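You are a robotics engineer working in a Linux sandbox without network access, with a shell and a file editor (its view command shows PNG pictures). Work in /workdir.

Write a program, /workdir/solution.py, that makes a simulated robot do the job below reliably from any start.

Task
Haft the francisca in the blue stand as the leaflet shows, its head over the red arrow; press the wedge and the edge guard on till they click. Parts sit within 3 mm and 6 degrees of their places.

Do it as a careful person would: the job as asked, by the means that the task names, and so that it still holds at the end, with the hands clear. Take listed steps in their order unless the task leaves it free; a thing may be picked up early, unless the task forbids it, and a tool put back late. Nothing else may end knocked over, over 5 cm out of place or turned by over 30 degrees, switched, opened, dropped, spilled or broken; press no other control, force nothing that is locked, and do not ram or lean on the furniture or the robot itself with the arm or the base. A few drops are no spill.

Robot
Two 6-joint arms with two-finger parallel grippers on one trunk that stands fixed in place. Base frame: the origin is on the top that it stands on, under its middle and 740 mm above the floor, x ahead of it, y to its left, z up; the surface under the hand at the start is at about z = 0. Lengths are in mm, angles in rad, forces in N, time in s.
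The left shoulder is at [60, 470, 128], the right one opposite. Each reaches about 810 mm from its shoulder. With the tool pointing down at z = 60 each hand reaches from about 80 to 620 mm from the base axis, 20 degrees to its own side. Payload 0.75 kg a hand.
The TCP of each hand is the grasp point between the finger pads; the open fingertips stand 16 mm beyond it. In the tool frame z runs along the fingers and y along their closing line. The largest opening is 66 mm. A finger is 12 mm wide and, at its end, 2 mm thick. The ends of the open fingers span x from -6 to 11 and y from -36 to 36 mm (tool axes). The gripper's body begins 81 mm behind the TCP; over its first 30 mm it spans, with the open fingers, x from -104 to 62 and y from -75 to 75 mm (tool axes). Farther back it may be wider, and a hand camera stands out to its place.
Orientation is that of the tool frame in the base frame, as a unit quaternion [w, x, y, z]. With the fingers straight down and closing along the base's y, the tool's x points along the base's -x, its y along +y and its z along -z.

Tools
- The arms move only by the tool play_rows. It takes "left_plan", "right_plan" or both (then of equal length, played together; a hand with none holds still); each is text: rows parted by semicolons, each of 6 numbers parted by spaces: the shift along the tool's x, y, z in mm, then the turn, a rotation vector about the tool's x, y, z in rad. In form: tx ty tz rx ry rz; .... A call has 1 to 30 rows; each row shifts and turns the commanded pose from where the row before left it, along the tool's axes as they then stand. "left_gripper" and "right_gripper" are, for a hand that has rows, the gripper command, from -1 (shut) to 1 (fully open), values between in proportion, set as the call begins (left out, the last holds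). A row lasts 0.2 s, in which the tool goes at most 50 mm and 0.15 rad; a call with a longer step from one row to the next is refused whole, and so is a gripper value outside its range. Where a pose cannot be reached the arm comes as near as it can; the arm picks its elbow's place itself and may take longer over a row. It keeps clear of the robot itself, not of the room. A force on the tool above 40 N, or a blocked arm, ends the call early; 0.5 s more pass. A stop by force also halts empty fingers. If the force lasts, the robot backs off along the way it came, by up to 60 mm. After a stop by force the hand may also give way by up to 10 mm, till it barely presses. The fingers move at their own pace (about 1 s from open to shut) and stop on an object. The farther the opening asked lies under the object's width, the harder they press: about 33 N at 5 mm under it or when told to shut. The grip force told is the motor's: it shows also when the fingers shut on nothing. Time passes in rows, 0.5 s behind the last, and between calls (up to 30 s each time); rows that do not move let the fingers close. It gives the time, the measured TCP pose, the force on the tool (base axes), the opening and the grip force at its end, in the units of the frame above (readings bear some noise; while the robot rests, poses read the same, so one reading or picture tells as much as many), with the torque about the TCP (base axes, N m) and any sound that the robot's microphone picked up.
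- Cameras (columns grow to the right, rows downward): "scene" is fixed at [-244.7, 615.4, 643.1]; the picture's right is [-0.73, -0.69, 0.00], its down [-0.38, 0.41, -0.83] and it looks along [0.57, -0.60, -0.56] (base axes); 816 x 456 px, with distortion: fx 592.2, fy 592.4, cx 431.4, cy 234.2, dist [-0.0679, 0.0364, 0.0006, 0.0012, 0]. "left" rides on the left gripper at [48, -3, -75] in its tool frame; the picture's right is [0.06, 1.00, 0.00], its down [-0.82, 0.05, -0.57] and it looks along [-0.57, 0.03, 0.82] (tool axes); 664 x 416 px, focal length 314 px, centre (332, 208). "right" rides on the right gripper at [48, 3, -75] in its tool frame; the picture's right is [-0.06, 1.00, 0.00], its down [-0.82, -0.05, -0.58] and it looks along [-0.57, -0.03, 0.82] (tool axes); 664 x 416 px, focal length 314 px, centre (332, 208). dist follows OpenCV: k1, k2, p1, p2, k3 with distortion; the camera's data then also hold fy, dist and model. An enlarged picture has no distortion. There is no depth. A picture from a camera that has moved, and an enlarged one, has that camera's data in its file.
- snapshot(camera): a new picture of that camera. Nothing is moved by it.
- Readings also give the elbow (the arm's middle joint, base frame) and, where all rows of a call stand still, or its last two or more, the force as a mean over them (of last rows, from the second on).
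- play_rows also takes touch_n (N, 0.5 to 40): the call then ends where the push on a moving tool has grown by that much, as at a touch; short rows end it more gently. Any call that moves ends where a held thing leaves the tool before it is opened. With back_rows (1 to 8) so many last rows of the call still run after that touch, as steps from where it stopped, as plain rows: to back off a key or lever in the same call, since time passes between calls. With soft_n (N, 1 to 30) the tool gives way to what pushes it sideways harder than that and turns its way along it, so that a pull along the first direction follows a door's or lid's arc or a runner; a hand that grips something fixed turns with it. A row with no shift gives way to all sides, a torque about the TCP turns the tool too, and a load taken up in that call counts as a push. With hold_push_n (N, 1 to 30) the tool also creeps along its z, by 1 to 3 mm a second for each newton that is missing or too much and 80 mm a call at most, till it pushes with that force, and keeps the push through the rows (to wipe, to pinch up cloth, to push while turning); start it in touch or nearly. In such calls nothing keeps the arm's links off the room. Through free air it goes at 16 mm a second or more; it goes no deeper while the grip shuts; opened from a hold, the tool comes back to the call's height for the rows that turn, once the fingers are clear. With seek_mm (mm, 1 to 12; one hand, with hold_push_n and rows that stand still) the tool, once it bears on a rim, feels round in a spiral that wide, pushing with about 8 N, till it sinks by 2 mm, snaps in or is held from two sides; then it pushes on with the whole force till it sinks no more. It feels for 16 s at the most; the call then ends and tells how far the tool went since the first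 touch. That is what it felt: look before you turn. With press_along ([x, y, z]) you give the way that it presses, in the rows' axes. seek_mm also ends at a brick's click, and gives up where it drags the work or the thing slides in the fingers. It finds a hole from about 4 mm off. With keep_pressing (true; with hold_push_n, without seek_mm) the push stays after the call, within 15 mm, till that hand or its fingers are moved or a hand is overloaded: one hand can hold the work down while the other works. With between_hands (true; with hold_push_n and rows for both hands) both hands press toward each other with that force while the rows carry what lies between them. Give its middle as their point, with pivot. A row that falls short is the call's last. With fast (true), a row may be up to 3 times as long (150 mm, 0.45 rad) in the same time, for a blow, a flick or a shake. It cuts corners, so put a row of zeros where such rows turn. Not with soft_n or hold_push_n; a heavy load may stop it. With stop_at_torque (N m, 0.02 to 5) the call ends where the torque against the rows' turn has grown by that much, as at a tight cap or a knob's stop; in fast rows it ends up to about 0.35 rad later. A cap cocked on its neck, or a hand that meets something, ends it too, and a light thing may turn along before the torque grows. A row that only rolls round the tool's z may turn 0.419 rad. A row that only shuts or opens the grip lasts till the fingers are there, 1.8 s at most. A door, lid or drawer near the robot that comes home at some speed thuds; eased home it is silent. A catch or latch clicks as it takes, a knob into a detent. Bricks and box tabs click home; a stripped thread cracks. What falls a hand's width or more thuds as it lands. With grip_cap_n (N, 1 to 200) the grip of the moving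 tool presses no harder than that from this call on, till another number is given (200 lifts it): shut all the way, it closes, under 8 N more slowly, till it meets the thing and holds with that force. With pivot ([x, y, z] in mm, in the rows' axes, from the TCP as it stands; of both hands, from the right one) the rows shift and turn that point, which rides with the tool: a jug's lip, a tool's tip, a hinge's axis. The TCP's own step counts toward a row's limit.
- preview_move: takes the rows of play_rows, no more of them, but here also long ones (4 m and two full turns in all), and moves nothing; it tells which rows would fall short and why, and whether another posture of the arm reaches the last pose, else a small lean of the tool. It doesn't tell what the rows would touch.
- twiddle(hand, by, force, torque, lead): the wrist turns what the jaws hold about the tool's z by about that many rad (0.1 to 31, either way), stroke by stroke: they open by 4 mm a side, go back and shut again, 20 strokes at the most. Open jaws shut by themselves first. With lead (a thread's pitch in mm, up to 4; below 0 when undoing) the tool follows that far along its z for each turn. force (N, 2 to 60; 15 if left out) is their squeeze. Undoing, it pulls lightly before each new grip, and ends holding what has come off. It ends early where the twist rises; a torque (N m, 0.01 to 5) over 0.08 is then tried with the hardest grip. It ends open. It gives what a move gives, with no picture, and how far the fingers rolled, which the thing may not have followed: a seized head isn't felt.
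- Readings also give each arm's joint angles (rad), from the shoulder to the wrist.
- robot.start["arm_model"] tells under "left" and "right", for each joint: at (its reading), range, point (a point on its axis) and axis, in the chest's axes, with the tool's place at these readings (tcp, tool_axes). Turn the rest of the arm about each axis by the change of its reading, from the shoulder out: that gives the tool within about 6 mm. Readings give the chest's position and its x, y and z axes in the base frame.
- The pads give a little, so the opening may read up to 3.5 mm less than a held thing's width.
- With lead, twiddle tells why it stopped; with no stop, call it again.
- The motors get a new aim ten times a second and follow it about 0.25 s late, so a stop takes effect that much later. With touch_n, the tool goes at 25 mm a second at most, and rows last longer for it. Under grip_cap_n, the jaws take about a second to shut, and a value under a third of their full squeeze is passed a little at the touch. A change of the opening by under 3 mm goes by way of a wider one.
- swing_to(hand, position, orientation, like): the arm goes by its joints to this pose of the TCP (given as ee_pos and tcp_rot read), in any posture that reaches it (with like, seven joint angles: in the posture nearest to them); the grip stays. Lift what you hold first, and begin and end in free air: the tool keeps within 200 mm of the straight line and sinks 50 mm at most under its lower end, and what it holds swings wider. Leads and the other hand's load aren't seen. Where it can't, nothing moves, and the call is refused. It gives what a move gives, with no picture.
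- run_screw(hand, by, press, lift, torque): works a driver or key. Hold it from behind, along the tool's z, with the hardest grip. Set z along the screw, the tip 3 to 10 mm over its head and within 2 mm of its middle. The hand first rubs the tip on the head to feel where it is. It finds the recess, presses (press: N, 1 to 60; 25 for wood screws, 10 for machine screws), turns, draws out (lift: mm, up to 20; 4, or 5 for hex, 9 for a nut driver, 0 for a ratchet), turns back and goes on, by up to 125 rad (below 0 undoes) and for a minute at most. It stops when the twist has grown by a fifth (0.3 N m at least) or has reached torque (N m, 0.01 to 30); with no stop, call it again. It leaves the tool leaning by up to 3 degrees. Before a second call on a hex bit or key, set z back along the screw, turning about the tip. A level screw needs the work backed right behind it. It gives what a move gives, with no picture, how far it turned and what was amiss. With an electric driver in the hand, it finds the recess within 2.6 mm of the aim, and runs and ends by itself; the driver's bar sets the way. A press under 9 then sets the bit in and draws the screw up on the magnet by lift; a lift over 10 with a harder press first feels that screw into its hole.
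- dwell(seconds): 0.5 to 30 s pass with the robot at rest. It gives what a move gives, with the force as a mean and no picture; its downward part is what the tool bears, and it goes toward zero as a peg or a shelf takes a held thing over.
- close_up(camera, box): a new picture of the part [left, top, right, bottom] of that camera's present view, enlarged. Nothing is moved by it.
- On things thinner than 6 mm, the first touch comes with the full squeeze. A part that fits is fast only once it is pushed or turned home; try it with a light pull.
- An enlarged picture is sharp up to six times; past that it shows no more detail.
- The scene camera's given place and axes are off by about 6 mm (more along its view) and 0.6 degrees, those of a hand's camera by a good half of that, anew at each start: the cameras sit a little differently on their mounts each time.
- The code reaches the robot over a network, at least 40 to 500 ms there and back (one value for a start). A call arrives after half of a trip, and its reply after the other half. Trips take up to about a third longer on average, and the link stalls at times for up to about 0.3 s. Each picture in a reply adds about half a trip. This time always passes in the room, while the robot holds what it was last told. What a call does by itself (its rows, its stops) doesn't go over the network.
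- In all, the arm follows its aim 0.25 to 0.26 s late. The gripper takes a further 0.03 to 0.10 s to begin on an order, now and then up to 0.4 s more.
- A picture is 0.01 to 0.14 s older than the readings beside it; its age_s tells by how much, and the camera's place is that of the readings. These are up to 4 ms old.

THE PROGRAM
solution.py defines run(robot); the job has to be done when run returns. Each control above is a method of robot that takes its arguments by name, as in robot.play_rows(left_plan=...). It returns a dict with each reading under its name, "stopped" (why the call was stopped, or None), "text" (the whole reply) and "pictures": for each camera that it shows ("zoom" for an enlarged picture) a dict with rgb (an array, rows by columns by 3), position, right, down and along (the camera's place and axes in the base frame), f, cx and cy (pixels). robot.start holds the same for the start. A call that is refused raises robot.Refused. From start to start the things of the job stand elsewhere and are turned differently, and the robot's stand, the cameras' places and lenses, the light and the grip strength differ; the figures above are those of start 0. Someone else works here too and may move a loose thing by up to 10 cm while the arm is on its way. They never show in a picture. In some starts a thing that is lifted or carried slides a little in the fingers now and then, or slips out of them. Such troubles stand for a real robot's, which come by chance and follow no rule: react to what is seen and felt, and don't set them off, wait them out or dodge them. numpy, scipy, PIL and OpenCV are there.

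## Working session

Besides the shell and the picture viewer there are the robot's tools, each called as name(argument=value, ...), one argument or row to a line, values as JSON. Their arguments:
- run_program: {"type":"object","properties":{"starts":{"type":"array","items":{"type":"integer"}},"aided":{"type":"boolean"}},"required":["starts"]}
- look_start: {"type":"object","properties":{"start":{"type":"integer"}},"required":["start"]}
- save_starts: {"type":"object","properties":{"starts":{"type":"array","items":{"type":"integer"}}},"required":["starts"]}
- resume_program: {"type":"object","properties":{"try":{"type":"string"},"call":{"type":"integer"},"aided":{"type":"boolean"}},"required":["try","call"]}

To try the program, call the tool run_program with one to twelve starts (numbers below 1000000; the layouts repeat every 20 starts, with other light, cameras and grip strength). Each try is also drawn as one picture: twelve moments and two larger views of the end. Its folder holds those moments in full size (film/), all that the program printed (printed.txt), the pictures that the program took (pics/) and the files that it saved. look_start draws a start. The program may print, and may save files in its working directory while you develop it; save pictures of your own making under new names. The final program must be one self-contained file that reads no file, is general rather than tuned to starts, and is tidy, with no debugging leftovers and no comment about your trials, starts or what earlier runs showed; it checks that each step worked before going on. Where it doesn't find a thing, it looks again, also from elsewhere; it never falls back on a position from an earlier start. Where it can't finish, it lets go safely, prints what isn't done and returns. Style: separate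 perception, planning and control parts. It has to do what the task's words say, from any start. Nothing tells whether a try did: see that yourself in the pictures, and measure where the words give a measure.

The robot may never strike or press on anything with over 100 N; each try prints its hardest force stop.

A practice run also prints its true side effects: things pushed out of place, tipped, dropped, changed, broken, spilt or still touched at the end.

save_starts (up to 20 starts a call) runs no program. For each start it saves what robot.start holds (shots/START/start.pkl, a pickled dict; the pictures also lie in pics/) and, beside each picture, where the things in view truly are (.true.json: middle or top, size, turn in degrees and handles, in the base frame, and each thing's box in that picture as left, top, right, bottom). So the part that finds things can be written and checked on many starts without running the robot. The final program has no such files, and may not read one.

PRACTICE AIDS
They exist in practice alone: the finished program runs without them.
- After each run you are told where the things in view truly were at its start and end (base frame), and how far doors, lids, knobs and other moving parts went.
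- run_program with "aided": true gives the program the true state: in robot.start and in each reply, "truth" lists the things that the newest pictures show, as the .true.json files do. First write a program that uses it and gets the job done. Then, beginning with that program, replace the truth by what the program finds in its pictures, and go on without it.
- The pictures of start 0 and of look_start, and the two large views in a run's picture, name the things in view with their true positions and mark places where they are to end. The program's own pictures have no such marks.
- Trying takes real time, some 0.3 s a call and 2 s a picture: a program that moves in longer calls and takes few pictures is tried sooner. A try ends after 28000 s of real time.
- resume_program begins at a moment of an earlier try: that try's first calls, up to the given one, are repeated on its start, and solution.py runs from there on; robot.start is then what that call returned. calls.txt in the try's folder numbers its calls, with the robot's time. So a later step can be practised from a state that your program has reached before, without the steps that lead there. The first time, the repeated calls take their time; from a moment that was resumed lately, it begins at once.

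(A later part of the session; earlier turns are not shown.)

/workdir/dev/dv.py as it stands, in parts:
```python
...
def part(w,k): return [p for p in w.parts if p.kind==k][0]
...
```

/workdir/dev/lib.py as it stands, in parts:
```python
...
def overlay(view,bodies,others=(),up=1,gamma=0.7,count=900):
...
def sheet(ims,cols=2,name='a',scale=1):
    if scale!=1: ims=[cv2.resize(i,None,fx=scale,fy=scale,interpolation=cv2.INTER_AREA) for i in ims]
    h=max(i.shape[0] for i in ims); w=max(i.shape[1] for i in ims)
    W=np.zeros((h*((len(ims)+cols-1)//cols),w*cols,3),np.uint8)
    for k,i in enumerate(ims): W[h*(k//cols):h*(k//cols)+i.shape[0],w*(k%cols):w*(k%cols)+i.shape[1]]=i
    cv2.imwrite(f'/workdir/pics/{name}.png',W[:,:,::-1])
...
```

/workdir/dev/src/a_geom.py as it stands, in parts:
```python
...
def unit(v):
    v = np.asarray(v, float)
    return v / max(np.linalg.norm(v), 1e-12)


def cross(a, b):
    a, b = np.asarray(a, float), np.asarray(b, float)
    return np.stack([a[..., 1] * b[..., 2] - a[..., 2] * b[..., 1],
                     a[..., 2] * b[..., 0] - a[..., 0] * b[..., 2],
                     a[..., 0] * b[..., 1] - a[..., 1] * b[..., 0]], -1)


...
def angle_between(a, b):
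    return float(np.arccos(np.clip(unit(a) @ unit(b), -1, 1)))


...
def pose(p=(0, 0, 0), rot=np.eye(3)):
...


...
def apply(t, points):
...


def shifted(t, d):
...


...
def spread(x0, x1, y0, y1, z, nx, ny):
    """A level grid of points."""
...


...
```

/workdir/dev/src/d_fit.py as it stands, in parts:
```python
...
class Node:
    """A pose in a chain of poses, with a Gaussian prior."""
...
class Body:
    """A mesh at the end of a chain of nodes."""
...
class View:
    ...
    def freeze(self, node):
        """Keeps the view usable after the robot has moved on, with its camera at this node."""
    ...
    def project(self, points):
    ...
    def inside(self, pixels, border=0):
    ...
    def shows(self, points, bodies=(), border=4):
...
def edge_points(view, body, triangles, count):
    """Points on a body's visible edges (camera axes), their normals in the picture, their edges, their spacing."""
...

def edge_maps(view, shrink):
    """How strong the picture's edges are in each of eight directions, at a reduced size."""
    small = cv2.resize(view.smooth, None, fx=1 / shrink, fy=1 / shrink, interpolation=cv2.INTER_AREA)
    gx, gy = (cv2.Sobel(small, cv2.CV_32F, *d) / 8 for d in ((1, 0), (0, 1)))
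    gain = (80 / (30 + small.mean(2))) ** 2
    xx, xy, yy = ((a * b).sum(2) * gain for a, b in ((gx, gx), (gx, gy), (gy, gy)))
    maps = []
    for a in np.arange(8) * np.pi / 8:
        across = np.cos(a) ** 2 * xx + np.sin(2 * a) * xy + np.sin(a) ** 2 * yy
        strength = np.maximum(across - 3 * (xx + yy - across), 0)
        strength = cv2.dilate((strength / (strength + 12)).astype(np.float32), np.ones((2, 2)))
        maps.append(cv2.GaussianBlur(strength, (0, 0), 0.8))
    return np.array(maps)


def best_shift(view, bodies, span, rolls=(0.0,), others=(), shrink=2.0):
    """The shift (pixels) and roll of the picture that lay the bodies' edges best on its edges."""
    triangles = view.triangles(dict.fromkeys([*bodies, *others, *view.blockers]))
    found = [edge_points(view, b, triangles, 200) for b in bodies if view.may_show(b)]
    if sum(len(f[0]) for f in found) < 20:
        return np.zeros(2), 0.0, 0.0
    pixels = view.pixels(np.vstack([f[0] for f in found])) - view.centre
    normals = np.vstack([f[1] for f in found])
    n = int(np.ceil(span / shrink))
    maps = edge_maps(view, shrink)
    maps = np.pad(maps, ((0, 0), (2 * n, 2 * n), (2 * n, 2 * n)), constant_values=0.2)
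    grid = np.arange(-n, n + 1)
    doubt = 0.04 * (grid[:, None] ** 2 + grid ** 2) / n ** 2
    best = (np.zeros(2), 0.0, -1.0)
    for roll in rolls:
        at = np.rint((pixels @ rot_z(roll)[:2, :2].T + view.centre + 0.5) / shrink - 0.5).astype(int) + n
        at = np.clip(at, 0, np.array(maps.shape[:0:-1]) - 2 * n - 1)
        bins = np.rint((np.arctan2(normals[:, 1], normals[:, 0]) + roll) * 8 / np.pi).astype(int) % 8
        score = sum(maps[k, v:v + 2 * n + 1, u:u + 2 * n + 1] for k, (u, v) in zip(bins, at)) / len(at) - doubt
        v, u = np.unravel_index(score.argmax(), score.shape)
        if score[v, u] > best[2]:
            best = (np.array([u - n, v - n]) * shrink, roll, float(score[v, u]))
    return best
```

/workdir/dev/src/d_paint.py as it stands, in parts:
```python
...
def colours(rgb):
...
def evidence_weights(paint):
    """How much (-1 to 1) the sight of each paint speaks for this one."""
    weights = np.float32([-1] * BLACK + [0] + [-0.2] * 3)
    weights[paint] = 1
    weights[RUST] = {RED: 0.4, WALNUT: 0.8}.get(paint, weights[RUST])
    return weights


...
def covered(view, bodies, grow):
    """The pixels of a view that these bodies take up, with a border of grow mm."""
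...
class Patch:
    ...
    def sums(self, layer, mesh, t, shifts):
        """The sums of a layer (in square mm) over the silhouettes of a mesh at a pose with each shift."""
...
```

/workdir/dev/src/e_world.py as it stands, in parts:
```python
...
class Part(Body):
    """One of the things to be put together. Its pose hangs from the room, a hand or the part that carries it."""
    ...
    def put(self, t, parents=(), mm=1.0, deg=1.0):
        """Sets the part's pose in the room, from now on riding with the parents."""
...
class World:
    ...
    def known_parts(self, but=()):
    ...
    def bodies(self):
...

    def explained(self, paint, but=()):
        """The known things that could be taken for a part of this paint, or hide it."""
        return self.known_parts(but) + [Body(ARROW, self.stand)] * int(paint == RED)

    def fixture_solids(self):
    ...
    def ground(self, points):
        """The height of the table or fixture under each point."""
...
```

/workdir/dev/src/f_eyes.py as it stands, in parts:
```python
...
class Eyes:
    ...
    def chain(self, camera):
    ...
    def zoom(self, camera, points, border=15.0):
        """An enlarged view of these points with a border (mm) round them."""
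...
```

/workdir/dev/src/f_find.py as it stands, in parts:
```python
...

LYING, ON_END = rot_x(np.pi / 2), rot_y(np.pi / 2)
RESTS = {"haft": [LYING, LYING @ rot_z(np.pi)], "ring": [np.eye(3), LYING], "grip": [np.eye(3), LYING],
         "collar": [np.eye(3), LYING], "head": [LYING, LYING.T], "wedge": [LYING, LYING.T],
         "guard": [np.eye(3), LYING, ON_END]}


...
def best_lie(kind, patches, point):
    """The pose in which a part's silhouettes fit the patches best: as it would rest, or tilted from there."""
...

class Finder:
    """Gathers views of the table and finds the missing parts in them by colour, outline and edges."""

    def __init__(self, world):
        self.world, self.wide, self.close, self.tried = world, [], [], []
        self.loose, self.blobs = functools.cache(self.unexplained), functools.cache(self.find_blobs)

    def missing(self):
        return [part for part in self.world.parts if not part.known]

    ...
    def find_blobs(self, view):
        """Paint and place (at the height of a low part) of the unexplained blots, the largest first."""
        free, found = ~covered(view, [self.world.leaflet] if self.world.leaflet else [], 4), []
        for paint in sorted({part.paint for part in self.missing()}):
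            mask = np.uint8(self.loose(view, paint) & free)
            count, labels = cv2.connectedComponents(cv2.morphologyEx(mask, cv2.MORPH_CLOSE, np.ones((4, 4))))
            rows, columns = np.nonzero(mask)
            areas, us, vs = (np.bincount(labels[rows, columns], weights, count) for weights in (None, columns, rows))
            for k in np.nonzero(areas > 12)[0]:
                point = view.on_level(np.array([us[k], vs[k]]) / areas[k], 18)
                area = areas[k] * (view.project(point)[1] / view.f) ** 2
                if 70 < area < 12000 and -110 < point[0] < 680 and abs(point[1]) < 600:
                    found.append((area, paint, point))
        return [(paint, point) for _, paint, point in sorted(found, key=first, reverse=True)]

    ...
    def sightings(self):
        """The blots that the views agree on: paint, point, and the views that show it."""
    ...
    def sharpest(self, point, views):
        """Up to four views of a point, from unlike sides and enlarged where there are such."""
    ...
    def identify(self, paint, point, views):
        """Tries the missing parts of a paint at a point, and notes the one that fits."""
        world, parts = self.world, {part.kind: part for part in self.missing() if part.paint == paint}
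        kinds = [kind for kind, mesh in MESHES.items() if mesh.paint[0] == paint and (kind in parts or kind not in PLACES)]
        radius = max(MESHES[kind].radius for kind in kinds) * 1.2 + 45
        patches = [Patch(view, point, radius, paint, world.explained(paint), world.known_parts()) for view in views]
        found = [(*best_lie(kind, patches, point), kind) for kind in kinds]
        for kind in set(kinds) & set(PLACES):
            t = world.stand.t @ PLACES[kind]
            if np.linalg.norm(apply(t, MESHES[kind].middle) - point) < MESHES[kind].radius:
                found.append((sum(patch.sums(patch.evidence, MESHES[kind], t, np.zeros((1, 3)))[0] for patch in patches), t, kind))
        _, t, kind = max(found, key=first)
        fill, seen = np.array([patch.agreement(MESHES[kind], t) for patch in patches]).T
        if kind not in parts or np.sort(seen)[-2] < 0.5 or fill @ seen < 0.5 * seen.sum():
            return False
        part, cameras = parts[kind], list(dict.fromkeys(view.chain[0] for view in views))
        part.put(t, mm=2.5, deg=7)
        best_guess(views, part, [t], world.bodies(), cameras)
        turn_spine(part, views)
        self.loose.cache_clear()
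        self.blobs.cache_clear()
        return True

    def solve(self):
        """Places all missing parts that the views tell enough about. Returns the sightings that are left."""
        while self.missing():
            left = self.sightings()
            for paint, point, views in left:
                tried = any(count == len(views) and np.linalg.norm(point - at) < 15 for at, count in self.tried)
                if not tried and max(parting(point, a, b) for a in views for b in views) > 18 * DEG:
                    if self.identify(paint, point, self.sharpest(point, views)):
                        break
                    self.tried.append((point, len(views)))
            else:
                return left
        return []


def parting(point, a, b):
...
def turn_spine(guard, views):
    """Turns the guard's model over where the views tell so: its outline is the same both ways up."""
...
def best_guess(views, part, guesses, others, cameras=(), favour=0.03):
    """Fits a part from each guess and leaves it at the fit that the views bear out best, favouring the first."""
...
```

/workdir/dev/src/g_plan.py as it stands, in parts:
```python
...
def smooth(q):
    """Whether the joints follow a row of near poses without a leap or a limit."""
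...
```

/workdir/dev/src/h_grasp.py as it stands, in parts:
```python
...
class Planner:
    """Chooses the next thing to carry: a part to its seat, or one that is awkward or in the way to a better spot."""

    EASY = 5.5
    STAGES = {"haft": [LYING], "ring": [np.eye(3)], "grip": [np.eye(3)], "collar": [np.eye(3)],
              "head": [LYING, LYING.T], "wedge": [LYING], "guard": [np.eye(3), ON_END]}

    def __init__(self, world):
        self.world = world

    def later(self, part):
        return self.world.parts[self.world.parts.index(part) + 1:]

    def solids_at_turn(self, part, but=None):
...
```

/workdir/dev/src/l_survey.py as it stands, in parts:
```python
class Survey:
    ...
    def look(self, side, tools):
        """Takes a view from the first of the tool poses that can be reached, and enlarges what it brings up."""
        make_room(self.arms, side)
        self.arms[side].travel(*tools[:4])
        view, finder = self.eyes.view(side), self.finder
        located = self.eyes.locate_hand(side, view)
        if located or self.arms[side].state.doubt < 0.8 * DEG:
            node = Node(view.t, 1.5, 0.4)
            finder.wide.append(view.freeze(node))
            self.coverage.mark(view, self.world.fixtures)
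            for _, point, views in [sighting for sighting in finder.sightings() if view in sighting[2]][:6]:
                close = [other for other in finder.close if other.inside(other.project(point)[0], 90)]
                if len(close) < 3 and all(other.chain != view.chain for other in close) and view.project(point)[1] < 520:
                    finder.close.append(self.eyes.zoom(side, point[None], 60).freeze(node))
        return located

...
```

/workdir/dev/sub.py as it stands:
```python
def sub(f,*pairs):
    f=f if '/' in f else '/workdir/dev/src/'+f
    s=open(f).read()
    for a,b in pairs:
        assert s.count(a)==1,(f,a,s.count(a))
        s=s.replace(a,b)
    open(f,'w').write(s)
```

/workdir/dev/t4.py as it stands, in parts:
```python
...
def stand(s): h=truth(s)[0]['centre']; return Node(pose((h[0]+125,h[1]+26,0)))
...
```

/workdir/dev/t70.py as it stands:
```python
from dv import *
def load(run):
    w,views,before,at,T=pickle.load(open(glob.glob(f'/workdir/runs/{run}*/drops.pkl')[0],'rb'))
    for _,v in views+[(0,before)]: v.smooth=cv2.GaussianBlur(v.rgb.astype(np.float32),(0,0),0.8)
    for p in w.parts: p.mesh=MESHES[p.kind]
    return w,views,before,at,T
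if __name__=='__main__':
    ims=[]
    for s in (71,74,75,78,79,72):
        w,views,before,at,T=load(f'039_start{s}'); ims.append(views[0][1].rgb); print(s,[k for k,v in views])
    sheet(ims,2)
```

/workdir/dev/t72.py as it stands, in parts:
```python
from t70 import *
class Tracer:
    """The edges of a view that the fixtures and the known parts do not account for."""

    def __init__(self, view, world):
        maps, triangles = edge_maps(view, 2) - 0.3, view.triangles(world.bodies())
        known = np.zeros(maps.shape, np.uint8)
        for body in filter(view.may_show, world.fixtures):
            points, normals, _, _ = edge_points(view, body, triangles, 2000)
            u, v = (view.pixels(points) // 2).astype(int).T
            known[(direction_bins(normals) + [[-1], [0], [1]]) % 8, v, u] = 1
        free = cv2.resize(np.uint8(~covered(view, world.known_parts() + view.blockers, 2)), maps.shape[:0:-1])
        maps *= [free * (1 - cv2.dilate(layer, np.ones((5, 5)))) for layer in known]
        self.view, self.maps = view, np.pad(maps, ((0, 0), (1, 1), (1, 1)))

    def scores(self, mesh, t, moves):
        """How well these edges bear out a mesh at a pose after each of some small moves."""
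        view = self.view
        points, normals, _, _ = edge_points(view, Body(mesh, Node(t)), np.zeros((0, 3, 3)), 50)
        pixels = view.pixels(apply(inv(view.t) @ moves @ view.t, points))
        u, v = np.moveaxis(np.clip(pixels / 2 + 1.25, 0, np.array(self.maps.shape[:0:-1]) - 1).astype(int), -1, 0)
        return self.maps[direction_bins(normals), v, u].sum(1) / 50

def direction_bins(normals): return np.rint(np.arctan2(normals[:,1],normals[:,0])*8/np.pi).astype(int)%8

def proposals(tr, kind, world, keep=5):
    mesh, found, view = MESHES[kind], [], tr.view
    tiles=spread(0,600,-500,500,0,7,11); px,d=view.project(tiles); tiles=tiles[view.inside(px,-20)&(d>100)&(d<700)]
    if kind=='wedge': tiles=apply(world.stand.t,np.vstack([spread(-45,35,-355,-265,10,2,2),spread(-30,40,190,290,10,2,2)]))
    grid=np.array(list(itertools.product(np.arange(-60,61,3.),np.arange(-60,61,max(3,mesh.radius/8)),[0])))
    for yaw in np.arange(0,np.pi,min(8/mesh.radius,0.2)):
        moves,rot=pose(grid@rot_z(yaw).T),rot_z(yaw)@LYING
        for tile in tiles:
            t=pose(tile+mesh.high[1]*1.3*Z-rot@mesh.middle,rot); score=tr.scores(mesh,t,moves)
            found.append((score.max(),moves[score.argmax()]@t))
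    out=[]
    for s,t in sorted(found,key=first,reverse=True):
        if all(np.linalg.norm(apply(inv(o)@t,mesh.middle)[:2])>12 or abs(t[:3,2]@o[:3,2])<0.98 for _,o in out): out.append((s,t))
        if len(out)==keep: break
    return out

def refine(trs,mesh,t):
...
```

View /workdir/pics/a.png

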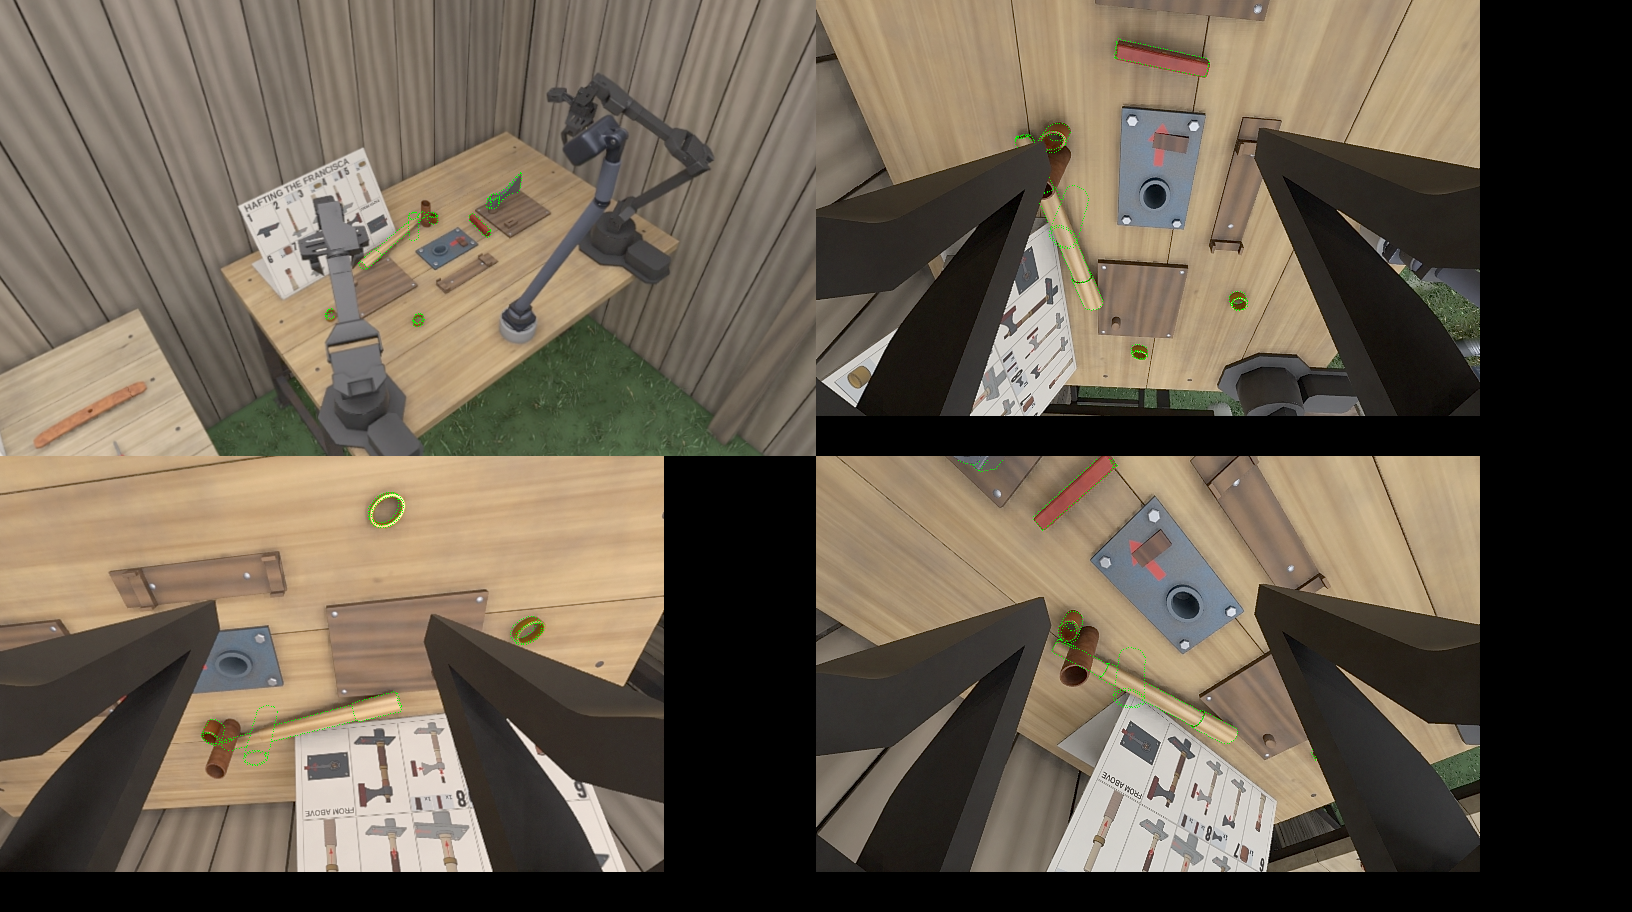

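```bash
cd /workdir/dev; python3 - <<'EOF'
from sub import sub
sub('d_fit.py',('''def edge_maps(view, shrink):''','''def direction_bins(normals, roll=0.0):
    return np.rint((np.arctan2(normals[:, 1], normals[:, 0]) + roll) * 8 / np.pi).astype(int) % 8


def edge_maps(view, shrink):'''),
('''        bins = np.rint((np.arctan2(normals[:, 1], normals[:, 0]) + roll) * 8 / np.pi).astype(int) % 8
''','''        bins = direction_bins(normals, roll)
'''))
sub('e_world.py',('''        return self.known_parts(but) + [Body(ARROW, self.stand)] * int(paint == RED)
''','''        return self.known_parts() + {RED: [Body(ARROW, self.stand)], WALNUT: self.fixtures[1:]}.get(paint, [])
'''),('def explained(self, paint, but=()):','def explained(self, paint):'))
sub('f_find.py',
('''LYING, ON_END = rot_x(np.pi / 2), rot_y(np.pi / 2)
RESTS = {"haft": [LYING, LYING @ rot_z(np.pi)], "ring": [np.eye(3), LYING], "grip": [np.eye(3), LYING],
         "collar": [np.eye(3), LYING], "head": [LYING, LYING.T], "wedge": [LYING, LYING.T],
         "guard": [np.eye(3), LYING, ON_END]}
''','''UPRIGHT, LYING, ON_END = np.eye(3), rot_x(np.pi / 2), rot_y(np.pi / 2)
RESTS = {"ring": [UPRIGHT, LYING], "grip": [UPRIGHT, LYING], "collar": [UPRIGHT, LYING], "wedge": [LYING, ON_END],
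         "head": [LYING, LYING.T, UPRIGHT, LYING @ LYING], "guard": [UPRIGHT, LYING, ON_END]}
'''),
('''class Finder:
''','''class Tracer:
    """The edges of a view that the known things do not account for: they show a part that is coloured like its ground."""

    def __init__(self, view, world):
        maps, triangles = edge_maps(view, 2) - 0.3, view.triangles(world.bodies())
        known = np.zeros(maps.shape, np.uint8)
        for body in filter(view.may_show, world.fixtures):
            points, normals, _, _ = edge_points(view, body, triangles, 2000)
            u, v = (view.pixels(points) // 2).astype(int).T
            known[(direction_bins(normals) + [[-1], [0], [1]]) % 8, v, u] = 1
        free = cv2.resize(np.uint8(~covered(view, world.known_parts() + view.blockers, 2)), maps.shape[:0:-1])
        maps *= [free * (1 - cv2.dilate(layer, np.ones((5, 5)))) for layer in known]
        self.view, self.maps = view, np.pad(maps, ((0, 0), (1, 1), (1, 1)))

    def scores(self, mesh, t, moves):
        """How well these edges bear out a mesh at a pose after each of some small moves."""
        view, last = self.view, np.array(self.maps.shape[:0:-1]) - 1
        points, normals, _, _ = edge_points(view, Body(mesh, Node(t)), np.zeros((0, 3, 3)), 50)
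        pixels = view.pixels(apply(inv(view.t) @ moves @ view.t, points))
        u, v = np.moveaxis(np.clip(pixels / 2 + 1.25, 0, last).astype(int), -1, 0)
        return self.maps[direction_bins(normals), v, u].sum(1) / 50

    def proposals(self, mesh, tiles):
        """The few unlike poses, round some points of the ground, in which a lying part would show most of these edges."""
        pixels, depths = self.view.project(tiles)
        grid = np.array(list(itertools.product(np.arange(-60, 61, 3), np.arange(-60, 61, max(3, mesh.radius / 8)), [0])))
        found, kept = [], []
        for turn in rot_z(np.arange(0, np.pi, min(8 / mesh.radius, 0.2))):
            moves = pose(grid @ turn.T)
            for tile in tiles[self.view.inside(pixels, -20) & (depths > 100) & (depths < 700)]:
                t = pose(tile + 1.3 * mesh.high[1] * Z, turn @ LYING) @ pose(-mesh.middle)
                scores = self.scores(mesh, t, moves)
                found.append((scores.max(), moves[scores.argmax()] @ t))
        for _, t in sorted(found, key=first, reverse=True):
            steps = [inv(other) @ t for other in kept]
            if len(kept) < 5 and all(np.hypot(*apply(d, mesh.middle)[:2]) > 12 or abs(d[2, 2]) < 0.98 for d in steps):
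                kept.append(t)
        return kept


def place_in_depth(tracers, mesh, t):
    """The pose that shows much like t in the first tracer's view and suits all of them best."""
    random, radius, ends = np.random.default_rng(0), mesh.radius, np.outer([0, mesh.high[2]], Z)
    for count, far, aside in ((4000, 1, 0.5), (1500, 0.5, 1), (800, 0.2, 0.7), (500, 0.08, 0.4)):
        middle = apply(t, mesh.middle)
        sight = unit(middle - tracers[0].view.t[:3, 3])
        side = unit(cross(sight, t[:3, 2]))
        d = np.vstack([np.zeros(5), random.uniform(-1, 1, (count, 5))])
        shifts = d[:, :3] @ [far * radius * 0.2 * sight, far * radius * 0.6 * t[:3, 2], aside * 4 * side]
        turns = Rotation.from_rotvec(d[:, 3:] @ [far * 0.2 * side, aside * 5 / radius * sight])
        moves = pose(middle + shifts, turns.as_matrix()) @ pose(-middle)
        sunk = apply(moves @ t, ends)[..., 2].min(1) < mesh.high[1] / 3
        t = moves[(sum(tracer.scores(mesh, t, moves) for tracer in tracers) - 9 * sunk).argmax()] @ t
    return t


def end_for_end(mesh, t):
    return [t @ pose(mesh.middle) @ turn @ pose(-mesh.middle) for turn in HALF_TURNS[::3]]


class Finder:
'''),
('''        self.world, self.wide, self.close, self.tried = world, [], [], []
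        self.loose, self.blobs = functools.cache(self.unexplained), functools.cache(self.find_blobs)
''','''        self.world, self.wide, self.close, self.tried = world, [], [], []
        self.loose, self.blobs = functools.cache(self.unexplained), functools.cache(self.find_blobs)
        self.tracer, self.traces = functools.cache(lambda view: Tracer(view, world)), functools.cache(self.find_traces)
'''),
('''sorted({part.paint for part in self.missing()}):''','''sorted({part.paint for part in self.missing()} - {WOOD}):'''),
('''        found = [(*best_lie(kind, patches, point), kind) for kind in kinds]
        for kind in set(kinds) & set(PLACES):
            t = world.stand.t @ PLACES[kind]
            if np.linalg.norm(apply(t, MESHES[kind].middle) - point) < MESHES[kind].radius:
                found.append((sum(patch.sums(patch.evidence, MESHES[kind], t, np.zeros((1, 3)))[0] for patch in patches), t, kind))
        _, t, kind = max(found, key=first)
''','''        _, t, kind = max(((*best_lie(kind, patches, point), kind) for kind in kinds), key=first)
'''),
('''        part, cameras = parts[kind], list(dict.fromkeys(view.chain[0] for view in views))
        part.put(t, mm=2.5, deg=7)
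        best_guess(views, part, [t], world.bodies(), cameras)
        turn_spine(part, views)
        self.loose.cache_clear()
        self.blobs.cache_clear()
        return True
''','''        self.note(parts[kind], t, views)
        return True

    def note(self, part, t, views):
        part.put(t, mm=2.5, deg=7)
        best_guess(views, part, [t], self.world.bodies(), list(dict.fromkeys(view.chain[0] for view in views)))
        turn_spine(part, views)
        for memory in (self.loose, self.blobs, self.tracer):
            memory.cache_clear()

    def find_traces(self, view, kind):
        """Poses that a view's edges suggest for the haft anywhere, or for the wedge on a board."""
        boards = np.vstack([spread(-45, 35, -355, -265, 10, 2, 2), spread(-30, 40, 190, 290, 10, 2, 2)])
        tiles = {"haft": spread(0, 600, -500, 500, 0, 7, 11), "wedge": apply(self.world.stand.t, boards)}
        return self.tracer(view).proposals(MESHES[kind], tiles[kind]) if kind in tiles else []

    def witnesses(self, mesh, t):
        """The views that show most of a mesh at a pose."""
        return [view for view in self.wide if view.shows(apply(t, mesh.specks[:40]), self.world.known_parts()).mean() > 0.55]

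    def guesses(self, part):
        """The poses to try by edges: where a part was last, in or above its own place, and what the newest views suggest."""
        place = self.world.stand.t @ PLACES[part.kind]
        yield from [part.t, place, shifted(place, 10 * Z), shifted(place, 20 * Z)]
        for view in self.wide[1:][-3:]:
            for t in self.traces(view, part.kind):
                tracers = [self.tracer(other) for other in dict.fromkeys([view, *self.witnesses(part.mesh, t)[:4]])]
                for way in end_for_end(part.mesh, t) if len(tracers) > 1 else ():
                    yield place_in_depth(tracers, part.mesh, way)

    def trace(self, part):
        """Notes a part where edges bear it out well. Else returns the best such sighting, if that is worth a look."""
        found, trial = [(0.0, None, [])], Part(part.kind, part.base, part.home, part.gates)
        for t in self.guesses(part):
            views = self.sharpest(apply(t, part.mesh.middle), self.witnesses(part.mesh, t))
            trial.put(t, mm=4, deg=4)
            score = best_guess(views, trial, [t], self.world.bodies())
            found.append((score - 0.12 * max(3 - len(views), 0), trial.t, views))
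        score, t, views = max(found, key=first)
        if score > 0.74:
            self.note(part, t, views)
        return [(part.paint, apply(t, part.mesh.middle), views)] if 0.45 < score <= 0.74 else []
'''),
('''        while self.missing():
            left = self.sightings()
''','''        while self.missing():
            left = self.sightings()
'''),
('''            else:
                return left
        return []
''','''            else:
                return left + [sighting for part in self.missing() if part.kind in PLACES for sighting in self.trace(part)]
        return []
'''))
sub('h_grasp.py',('''{"haft": [LYING], "ring": [np.eye(3)], "grip": [np.eye(3)], "collar": [np.eye(3)],
              "head": [LYING, LYING.T], "wedge": [LYING], "guard": [np.eye(3), ON_END]}''','''{"haft": [LYING], "ring": [UPRIGHT], "grip": [UPRIGHT], "collar": [UPRIGHT],
              "head": [LYING, LYING.T], "wedge": [LYING], "guard": [UPRIGHT, ON_END]}'''))
EOF
grep -n "explained(" src/*.py; cat > t74.py <<'EOF'
from t70 import *
def bg(views,part,g,*a,**k):
    x=bg0(views,part,g,*a,**k); S.append((round(x,2),len(views),int(np.linalg.norm(apply(part.t,part.mesh.middle)-C)))); return x
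bg0=lib.best_guess; lib.best_guess=bg; ims=[]
def idf(f,paint,pt,v): x=id0(f,paint,pt,v); I.append((pt.round().tolist(),len(v),x)); return x
id0=Finder.identify; Finder.identify=idf
for a in sys.argv[1:]:
    s,kind=a.split(':'); w,views,before,at,T=load(f'039_start{s}'); tr=[t for t in T if kind in t['name']][-1]; C=np.array(tr['centre'],float); p=part(w,kind); p.known=False
    for q in w.parts:
        if not q.known and q is not p: q.put(pose((900,900,0)))
    f=Finder(w); f.wide=[views[0][1]]
    for k,v in sorted(views[1:],key=lambda kv:kv[0]!=kind):
        f.wide.append(v); S=[]; I=[]; t0=time.time(); left=f.solve()
        print(a,len(f.wide),'%.0fs'%(time.time()-t0),sorted(S,reverse=True)[:4],I,flush=True)
        if p.known: break
    print('  =>',p.known,(apply(p.t,p.mesh.middle)-C).round(1),'tilt',round(angle_between(p.t[:3,2],Z)/DEG),tr['tilt'],flush=True)
    if p.known:
        v=min([v for k,v in views[1:] if v.shows(C[None],border=20)[0]] or [views[0][1]],key=lambda v:v.project(C)[1]); px,d=v.project(C); h=(p.mesh.radius+15)*v.f/d*3
        M=np.array([[150/h,0,150-150/h*(px[0]*3+1)],[0,150/h,150-150/h*(px[1]*3+1)]]); ims.append(cv2.warpAffine(cv2.dilate(overlay(v,[p],up=3,count=200),np.ones((2,2))),M,(300,300)))
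if ims: sheet(ims,4,name=os.environ.get('N','a'))
EOF
N=b python3 t74.py 71:wedge 74:wedge 75:wedge 72:wedge 71:head 75:head 79:head 72:head > /tmp/a.txt 2>&1 & python3 t74.py 71:haft 74:haft 75:haft 79:haft 78:head; wait; cat /tmp/a.txt | cut -c1-220
```

```text
src/e_world.py:211:    def explained(self, paint):
src/f_find.py:193:    def unexplained(self, view, paint):
src/f_find.py:195:        return (view.paints[paint] > 0.5) & ~covered(view, self.world.explained(paint), 3.5)
src/f_find.py:257:        patches = [Patch(view, point, radius, paint, world.explained(paint), world.known_parts()) for view in views]
71:haft 2 7s [(0.89, 2, 3), (0.88, 2, 3), (0.61, 2, 22), (0.59, 2, 20)] []
  => True [-0.1 -3.6 -1. ] tilt 101 99
74:haft 2 9s [(0.64, 2, 83), (0.53, 2, 81), (0.5, 2, 87), (0.49, 2, 134)] []
74:haft 3 11s [(0.68, 3, 75), (0.66, 1, 389), (0.61, 3, 65), (0.56, 3, 441)] []
74:haft 4 17s [(0.73, 4, 65), (0.66, 1, 389), (0.59, 4, 19), (0.57, 4, 24)] []
74:haft 5 17s [(0.73, 4, 65), (0.68, 4, 302), (0.66, 4, 290), (0.66, 1, 389)] []
74:haft 6 18s [(0.75, 4, 64), (0.74, 4, 65), (0.68, 4, 302), (0.66, 4, 290)] []
  => True [-17.8  62.4   2.4] tilt 92 93
75:haft 2 8s [(0.81, 2, 2), (0.62, 2, 2), (0.53, 2, 203), (0.49, 2, 251)] []
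75:haft 3 11s [(0.85, 3, 2), (0.82, 3, 3), (0.68, 3, 8), (0.66, 3, 4)] []
  => True [ 2.2 -0.8 -1.1] tilt 92 91
79:haft 2 9s [(0.95, 2, 1), (0.95, 2, 0), (0.69, 2, 1), (0.68, 2, 160)] []
  => True [0.4 0.6 0.4] tilt 90 90
78:head 2 1s [(0.66, 2, 5), (0.64, 2, 3), (0.63, 2, 5), (0.11, 1, 255)] []
  => False [-107.7   56.9  227. ] tilt 36 92
Still running in the background as job /tmp/bash_jobs.1000/ce299f6eb359 (pid 9832).
```

```bash
cat /tmp/a.txt | cut -c1-260; kill -- -$(cat /tmp/bash_jobs.1000/ce299f6eb359/pid)
```

```text
71:wedge 2 3s [(0.79, 2, 202), (0.73, 2, 255), (0.59, 2, 202), (0.58, 2, 204)] []
71:wedge 3 6s [(0.92, 3, 244), (0.78, 3, 247), (0.77, 3, 247), (0.56, 3, 204)] []
  => True [ -43.8 -240.7  -10. ] tilt 88 90
74:wedge 2 4s [(0.72, 2, 233), (0.66, 2, 227), (0.66, 2, 227), (0.62, 2, 227)] []
74:wedge 3 4s [(0.72, 2, 233), (0.66, 2, 227), (0.66, 2, 227), (0.62, 2, 227)] []
74:wedge 4 2s [(0.99, 3, 2)] [([349.0, -96.0, 6.0], 3, True)]
  => True [-0.2 -2.2  0.5] tilt 84 86
75:wedge 2 2s [(0.67, 2, 8)] [([184.0, 41.0, 6.0], 2, True)]
  => True [-2.8 -5.3  6.6] tilt 96 86
72:wedge 2 2s [(0.75, 2, 95), (0.68, 2, 74), (0.61, 2, 100), (0.6, 2, 106)] []
72:wedge 3 1s [(1.05, 2, 2)] [([203.0, -136.0, 6.0], 2, True)]
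  => True [-0.8 -2.3  1.4] tilt 88 86
71:head 2 16s [(-0.04, 2, 91), (-0.04, 2, 90), (-0.05, 2, 88), (-0.21, 2, 159)] [([308.0, -25.0, 6.0], 2, False), ([326.0, 24.0, 16.0], 2, False)]
71:head 3 60s [(-0.05, 3, 96), (-0.07, 3, 87), (-0.08, 3, 91), (-0.22, 3, 153)] [([381.0, -147.0, 41.0], 3, False), ([294.0, -15.0, 6.0], 2, False), ([336.0, 51.0, 51.0], 3, False), ([397.0, -131.0, 6.0], 3, False), ([308.0, -25.0, 6.0], 3, False), ([328.0, 29
71:head 4 14s [(0.36, 2, 639)] [([573.0, 134.0, 21.0], 3, False), ([128.0, 390.0, 31.0], 2, True)]
  => True [-270.9  578.   -30.7] tilt 93 85
75:head 2 38s [(0.05, 2, 200), (-0.06, 2, 139), (-0.1, 2, 151), (-0.11, 2, 145)] [([431.0, -250.0, 36.0], 2, False), ([517.0, 19.0, 16.0], 2, False), ([123.0, 400.0, 26.0], 2, False), ([282.0, -24.0, 16.0], 2, False), ([244.0, -26.0, 16.0], 2, False), ([308.0,
75:head 3 46s [(-0.04, 3, 199), (-0.08, 3, 137), (-0.11, 3, 150), (-0.12, 3, 148)] [([438.0, -218.0, 6.0], 3, False), ([514.0, 22.0, 16.0], 3, False), ([310.0, -9.0, 6.0], 3, False), ([431.0, -250.0, 36.0], 3, False), ([285.0, -60.0, 51.0], 3, False), ([444.0,
75:head 4 55s [(-0.04, 3, 199), (-0.08, 3, 137), (-0.11, 3, 150), (-0.12, 3, 148)] [([129.0, 432.0, 11.0], 2, False), ([518.0, 17.0, 16.0], 4, False), ([414.0, -178.0, 21.0], 4, False), ([235.0, -13.0, 16.0], 3, False), ([313.0, -3.0, 6.0], 4, False), ([282.0,
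75:head 5 107s [(-0.02, 4, 198), (-0.11, 4, 139), (-0.14, 4, 149), (-0.15, 4, 143)] [([443.0, -247.0, 11.0], 4, False), ([517.0, 29.0, 11.0], 4, False), ([1.0, -36.0, 61.0], 3, False), ([144.0, 442.0, 21.0], 2, False), ([238.0, -26.0, 26.0], 4, False), ([311.0
75:head 6 17s [(0.34, 3, 733)] [([510.0, 20.0, 21.0], 4, False), ([111.0, 379.0, 36.0], 3, True)]
  => True [-325.1  657.3    4.2] tilt 92 96
79:head 2 40s [(-0.11, 2, 101), (-0.11, 2, 87), (-0.14, 2, 99), (-0.2, 2, 144)] [([330.0, -248.0, 31.0], 2, False), ([523.0, 165.0, 31.0], 2, False), ([357.0, -44.0, 56.0], 2, False), ([334.0, 140.0, 6.0], 2, False), ([546.0, 172.0, 41.0], 2, False), ([373.0, 
79:head 3 59s [(-0.1, 3, 87), (-0.13, 3, 100), (-0.13, 3, 95), (-0.22, 3, 145)] [([339.0, -234.0, 11.0], 3, False), ([371.0, -172.0, 61.0], 3, False), ([349.0, -12.0, 6.0], 3, False), ([544.0, 170.0, 41.0], 3, False), ([409.0, -1.0, 11.0], 3, False), ([520.0, 
```

```bash
cd /workdir/dev; cat > t75.py <<'EOF'
from t70 import *
PAL=np.array([(220,180,120),(110,60,30),(0,0,255),(255,255,255),(0,255,255),(0,0,0),(255,255,0),(255,120,0),(255,0,0)],np.float32)
ims=[]
for s in (71,75,79,72):
    w,views,before,at,T=load(f'039_start{s}'); c=np.array([t for t in T if 'head' in t['name']][-1]['centre'],float); row=[]
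    vs=[v for k,v in views[1:] if v.shows(c[None],border=30)[0]][:2]
    for v in [views[0][1]]+vs:
        p,d=v.project(c); h=130*v.f/d; M=np.array([[115/h,0,115-115/h*p[0]],[0,115/h,115-115/h*p[1]]]); pm=np.tensordot(np.float32(v.paints),PAL,(0,0)).astype(np.uint8)
        row+=[cv2.warpAffine(i,M,(230,230)) for i in (v.rgb,pm)]; u,vv=p.astype(int); print(s,(colours(v.smooth[vv,u])-v.table).round(2),end=' ')
    ims+=row+[0*row[0]]*(6-len(row)); print()
sheet(ims,6)
EOF
python3 t75.py
```

```text
71 [-0.15  0.32 -0.54] 71 [-0.23  0.44 -0.03] 71 [-0.21  0.44 -0.49] 
75 [-0.15  0.34 -1.01] 75 [-0.11  0.27 -1.14] 75 [-0.21  0.38 -0.22] 
79 [-0.15  0.41 -0.92] 79 [-0.19  0.4  -0.98] 79 [-0.2   0.38 -0.91] 
72 [-0.17  0.35 -0.64] 72 [-0.2   0.42 -0.49] 72 [-0.14  0.33 -0.94] 
```

View /workdir/pics/a.png

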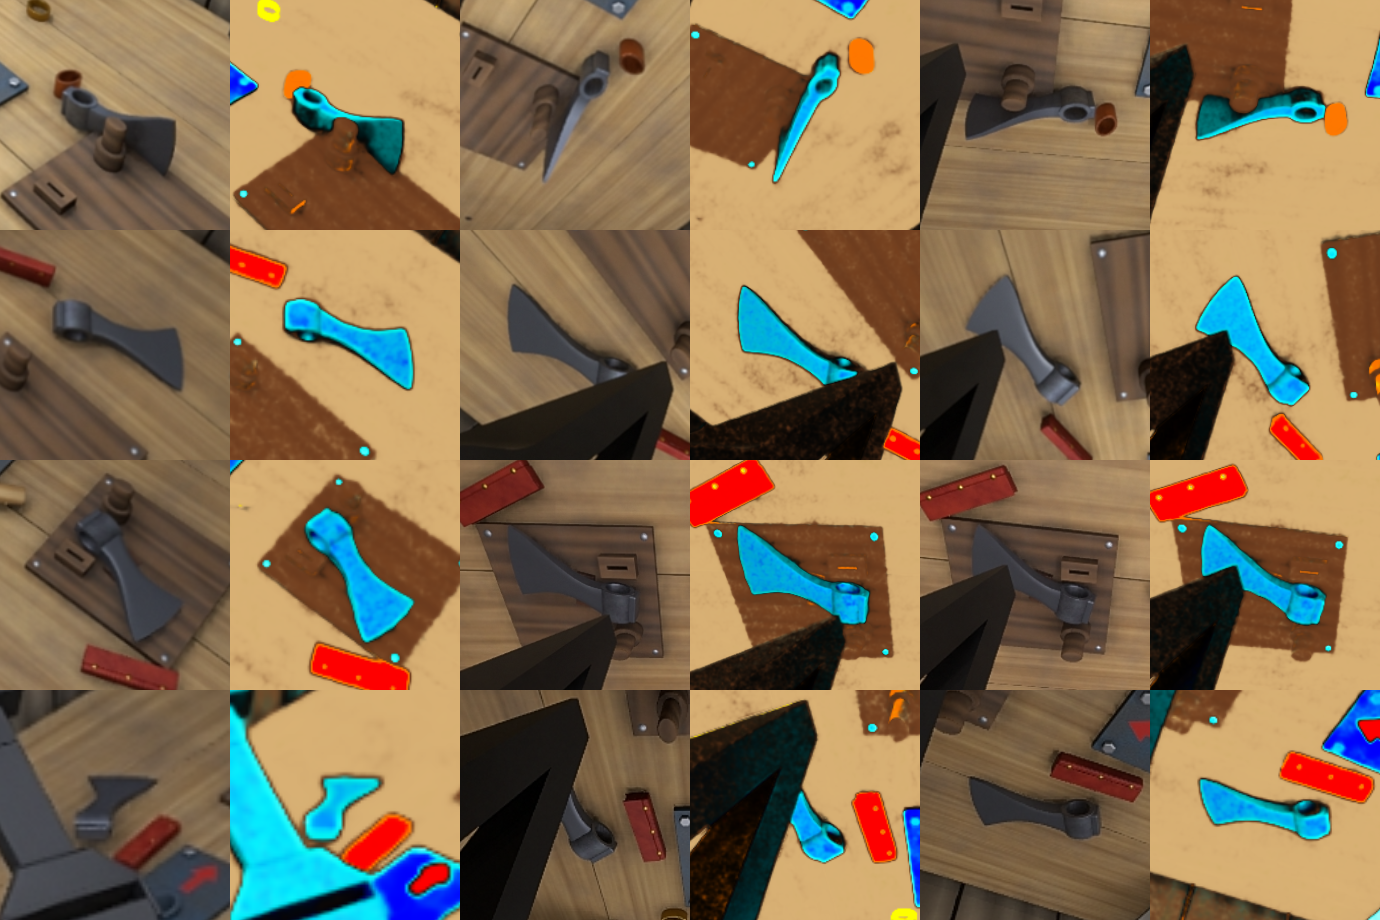

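```bash
cd /workdir/dev; python3 - <<'EOF'
from sub import sub
sub('d_paint.py',('''    weights[RUST] = {RED: 0.4, WALNUT: 0.8}.get(paint, weights[RUST])
''','''    weights[RUST] = {RED: 0.4, WALNUT: 0.8}.get(paint, weights[RUST])
    weights[BLUE] = {STEEL: -0.1}.get(paint, weights[BLUE])
'''))
sub('e_world.py',('''    def explained(self, paint):
        """The known things that could be taken for a part of this paint, or hide it."""
        return self.known_parts() + {RED: [Body(ARROW, self.stand)], WALNUT: self.fixtures[1:]}.get(paint, [])
''','''    def explained(self, view, paint):
        """The known things that could be taken in a view for a part of this paint, or hide it."""
        alike = {RED: [Body(ARROW, self.stand)], WALNUT: self.fixtures[1:], STEEL: view.blockers}
        return self.known_parts() + alike.get(paint, [])
'''))
sub('f_find.py',('self.world.explained(paint), 3.5)','self.world.explained(view, paint), 3.5)'),
('world.explained(paint), world.known_parts())','world.explained(view, paint), world.known_parts())'),
('''                if 70 < area < 12000 and''','''                if (900 if paint == STEEL else 70) < area < 12000 and'''),
('''        self.note(parts[kind], t, views)
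        return True

    def note(self, part, t, views):
        part.put(t, mm=2.5, deg=7)
        best_guess(views, part, [t], self.world.bodies(), list(dict.fromkeys(view.chain[0] for view in views)))
        turn_spine(part, views)
        for memory in (self.loose, self.blobs, self.tracer):
            memory.cache_clear()
''','''        return self.note(parts[kind], t, views)

    def note(self, part, t, views):
        """Takes a part to be near a pose. Those whose colour is no sure sign must be borne out by their edges too."""
        part.put(t, mm=2.5, deg=7)
        score = best_guess(views, part, [t], self.world.bodies(), list(dict.fromkeys(view.chain[0] for view in views)))
        part.known = part.kind not in PLACES or score > 0.6
        turn_spine(part, views)
        for memory in (self.loose, self.blobs, self.tracer):
            memory.cache_clear()
        return part.known

    def wishes(self, view):
        """What a view should enlarge, as points with a border: its blots, and the boards while the wedge is missing."""
        boards = self.world.fixtures[1:3] * any(part.kind == "wedge" for part in self.missing())
        return ([(point, 60) for _, point, views in self.sightings() if view in views][:6]
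                + [(apply(board.t, board.mesh.middle * [1, 1, 0.3]), 95) for board in boards])
'''),
('''        found, trial = [(0.0, None, [])], Part(part.kind, part.base, part.home, part.gates)
        for t in self.guesses(part):
            views = self.sharpest(apply(t, part.mesh.middle), self.witnesses(part.mesh, t))
            trial.put(t, mm=4, deg=4)
            score = best_guess(views, trial, [t], self.world.bodies())
            found.append((score - 0.12 * max(3 - len(views), 0), trial.t, views))
        score, t, views = max(found, key=first)
        if score > 0.74:
            self.note(part, t, views)
        return [(part.paint, apply(t, part.mesh.middle), views)] if 0.45 < score <= 0.74 else []
''','''        mesh, judge = part.mesh, functools.partial(self.judge, part)
        _, t, _ = max(map(judge, self.guesses(part)), key=first)
        slides = [way @ pose(k * mesh.radius / 10 * Z) for way in end_for_end(mesh, t) for k in range(-5, 6)]
        score, t, views = max(map(judge, slides if part.kind == "haft" else end_for_end(mesh, t)), key=first)
        if score > 0.76:
            self.note(part, t, views)
        return [(part.paint, apply(t, mesh.middle), views)] if 0.4 < score <= 0.76 else []
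'''),
('''    def trace(self, part):''','''    def judge(self, part, t):
        """How well edges bear out a part near a pose (less where few views show it large), the fitted pose, the views."""
        middle, trial = apply(t, part.mesh.middle), Part(part.kind, part.base, part.home, part.gates)
        views = self.sharpest(middle, self.witnesses(part.mesh, t))
        large = sum(view.f * part.mesh.radius > 36 * view.project(middle)[1] for view in views)
        trial.put(t, mm=4, deg=4)
        return best_guess(views, trial, [t], self.world.bodies()) - 0.1 * max(3 - large, 0), trial.t, views

    def trace(self, part):'''))
sub('l_survey.py',('''            for _, point, views in [sighting for sighting in finder.sightings() if view in sighting[2]][:6]:
                close = [other for other in finder.close if other.inside(other.project(point)[0], 90)]
                if len(close) < 3 and all(other.chain != view.chain for other in close) and view.project(point)[1] < 520:
                    finder.close.append(self.eyes.zoom(side, point[None], 60).freeze(node))
''','''            for point, border in finder.wishes(view):
                close = [other for other in finder.close if other.inside(other.project(point)[0], 2.8 * border - 78)]
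                if len(close) < 3 and all(other.chain != view.chain for other in close) and view.project(point)[1] < 520:
                    finder.close.append(self.eyes.zoom(side, point[None], border).freeze(node))
'''))
EOF
N=b timeout 550 python3 t74.py 71:head 75:head 79:head 72:head 71:wedge 74:wedge 75:wedge 72:wedge > /tmp/a.txt 2>&1 & timeout 550 python3 t74.py 71:haft 74:haft 75:haft 79:haft 78:head; wait; cat /tmp/a.txt | cut -c1-220
```

```text
71:haft 2 9s [(0.89, 2, 3), (0.88, 2, 3), (0.88, 2, 3), (0.84, 2, 7)] []
  => True [-0.  -3.5 -1.2] tilt 101 99
74:haft 2 12s [(0.66, 2, 83), (0.65, 2, 163), (0.64, 2, 83), (0.64, 2, 71)] []
74:haft 3 16s [(0.68, 3, 75), (0.68, 3, 74), (0.66, 1, 389), (0.65, 3, 92)] []
74:haft 4 22s [(0.85, 4, 2), (0.82, 4, 3), (0.78, 4, 17), (0.74, 4, 65)] []
  => True [ 0.7 -2.8  0.1] tilt 93 93
75:haft 2 11s [(0.84, 2, 2), (0.81, 2, 2), (0.77, 2, 5), (0.74, 2, 14)] []
75:haft 3 16s [(0.85, 3, 2), (0.82, 3, 3), (0.82, 3, 3), (0.76, 3, 5)] []
  => True [ 2.1 -0.9 -1. ] tilt 92 91
79:haft 2 13s [(0.95, 2, 1), (0.95, 2, 0), (0.94, 2, 1), (0.82, 2, 12)] []
  => True [0.3 0.7 0.6] tilt 90 90
78:head 2 1s [(0.68, 2, 6), (0.68, 2, 5), (0.66, 2, 3), (0.65, 2, 5)] []
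  => False [-107.7   56.9  227. ] tilt 36 92
71:head 2 1s [(-0.04, 2, 91), (-0.04, 2, 91), (-0.04, 2, 90), (-0.05, 2, 88)] []
71:head 3 9s [(0.68, 3, 4)] [([381.0, -147.0, 41.0], 3, True)]
  => True [ 2.9 -3.  -2.1] tilt 5 85
75:head 2 7s [(0.82, 2, 2)] [([418.0, -250.0, 51.0], 2, True)]
  => True [ 1.4 -2.4  0.5] tilt 90 96
79:head 2 8s [(0.81, 2, 1)] [([330.0, -248.0, 31.0], 2, True)]
  => True [ 0.9 -1.2  0.7] tilt 85 96
72:head 2 1s [(-0.06, 2, 226), (-0.07, 2, 226), (-0.08, 2, 260), (-0.08, 2, 234)] []
72:head 3 6s [(0.86, 2, 2)] [([444.0, -103.0, 6.0], 2, True)]
  => True [ 0.9 -2.4 -1. ] tilt 91 96
71:wedge 2 4s [(0.83, 2, 202), (0.79, 2, 202), (0.76, 2, 201), (0.73, 2, 255)] []
71:wedge 3 8s [(0.86, 3, 242), (0.78, 3, 247), (0.77, 3, 247), (0.73, 3, 241)] []
71:wedge 4 11s [(0.8, 4, 248), (0.73, 4, 252), (0.71, 4, 253), (0.58, 4, 203)] []
71:wedge 5 16s [(0.81, 4, 208), (0.77, 4, 208), (0.75, 4, 207), (0.71, 4, 328)] [([666.0, -163.0, 26.0], 3, False), ([49.0, -12.0, 26.0], 2, False)]
71:wedge 6 15s [(0.81, 4, 207), (0.79, 4, 207), (0.79, 4, 206), (0.78, 4, 245)] [([666.0, -163.0, 26.0], 4, False)]
71:wedge 7 18s [(0.8, 4, 208), (0.79, 4, 251), (0.79, 4, 206), (0.78, 4, 251)] [([602.0, -90.0, 61.0], 4, False), ([686.0, -156.0, 11.0], 4, False), ([661.0, 167.0, 6.0], 3, False), ([145.0, 421.0, 46.0], 2, False)]
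71:wedge 8 10s [(0.79, 4, 251), (0.79, 4, 251), (0.78, 4, 251), (0.78, 4, 245)] [([50.0, 2.0, 26.0], 3, False)]
71:wedge 9 12s [(0.79, 4, 251), (0.79, 4, 251), (0.78, 4, 251), (0.78, 4, 245)] [([47.0, -14.0, 31.0], 3, False), ([50.0, 2.0, 26.0], 4, False), ([146.0, 515.0, 21.0], 3, False)]
71:wedge 10 11s [(0.85, 4, 207), (0.84, 4, 207), (0.82, 4, 206), (0.77, 4, 209)] [([146.0, 515.0, 21.0], 4, False)]
  => False [-275.4  -25.1   -6.8] tilt 88 90
74:wedge 2 4s [(0.85, 2, 227), (0.83, 2, 229), (0.72, 2, 233), (0.66, 2, 227)] []
74:wedge 3 4s [(0.85, 2, 227), (0.83, 2, 229), (0.72, 2, 233), (0.66, 2, 227)] []
74:wedge 4 2s [(0.99, 3, 2)] [([349.0, -96.0, 6.0], 3, True)]
  => True [-0.2 -2.2  0.5] tilt 84 86
75:wedge 2 1s [(0.67, 2, 8)] [([184.0, 41.0, 6.0], 2, True)]
  => True [-2.8 -5.3  6.6] tilt 96 86
72:wedge 2 4s [(0.76, 2, 96), (0.75, 2, 95), (0.68, 2, 74), (0.67, 2, 97)] []
72:wedge 3 1s [(1.05, 2, 2)] [([203.0, -136.0, 6.0], 2, True)]
  => True [-0.8 -2.3  1.4] tilt 88 86
```

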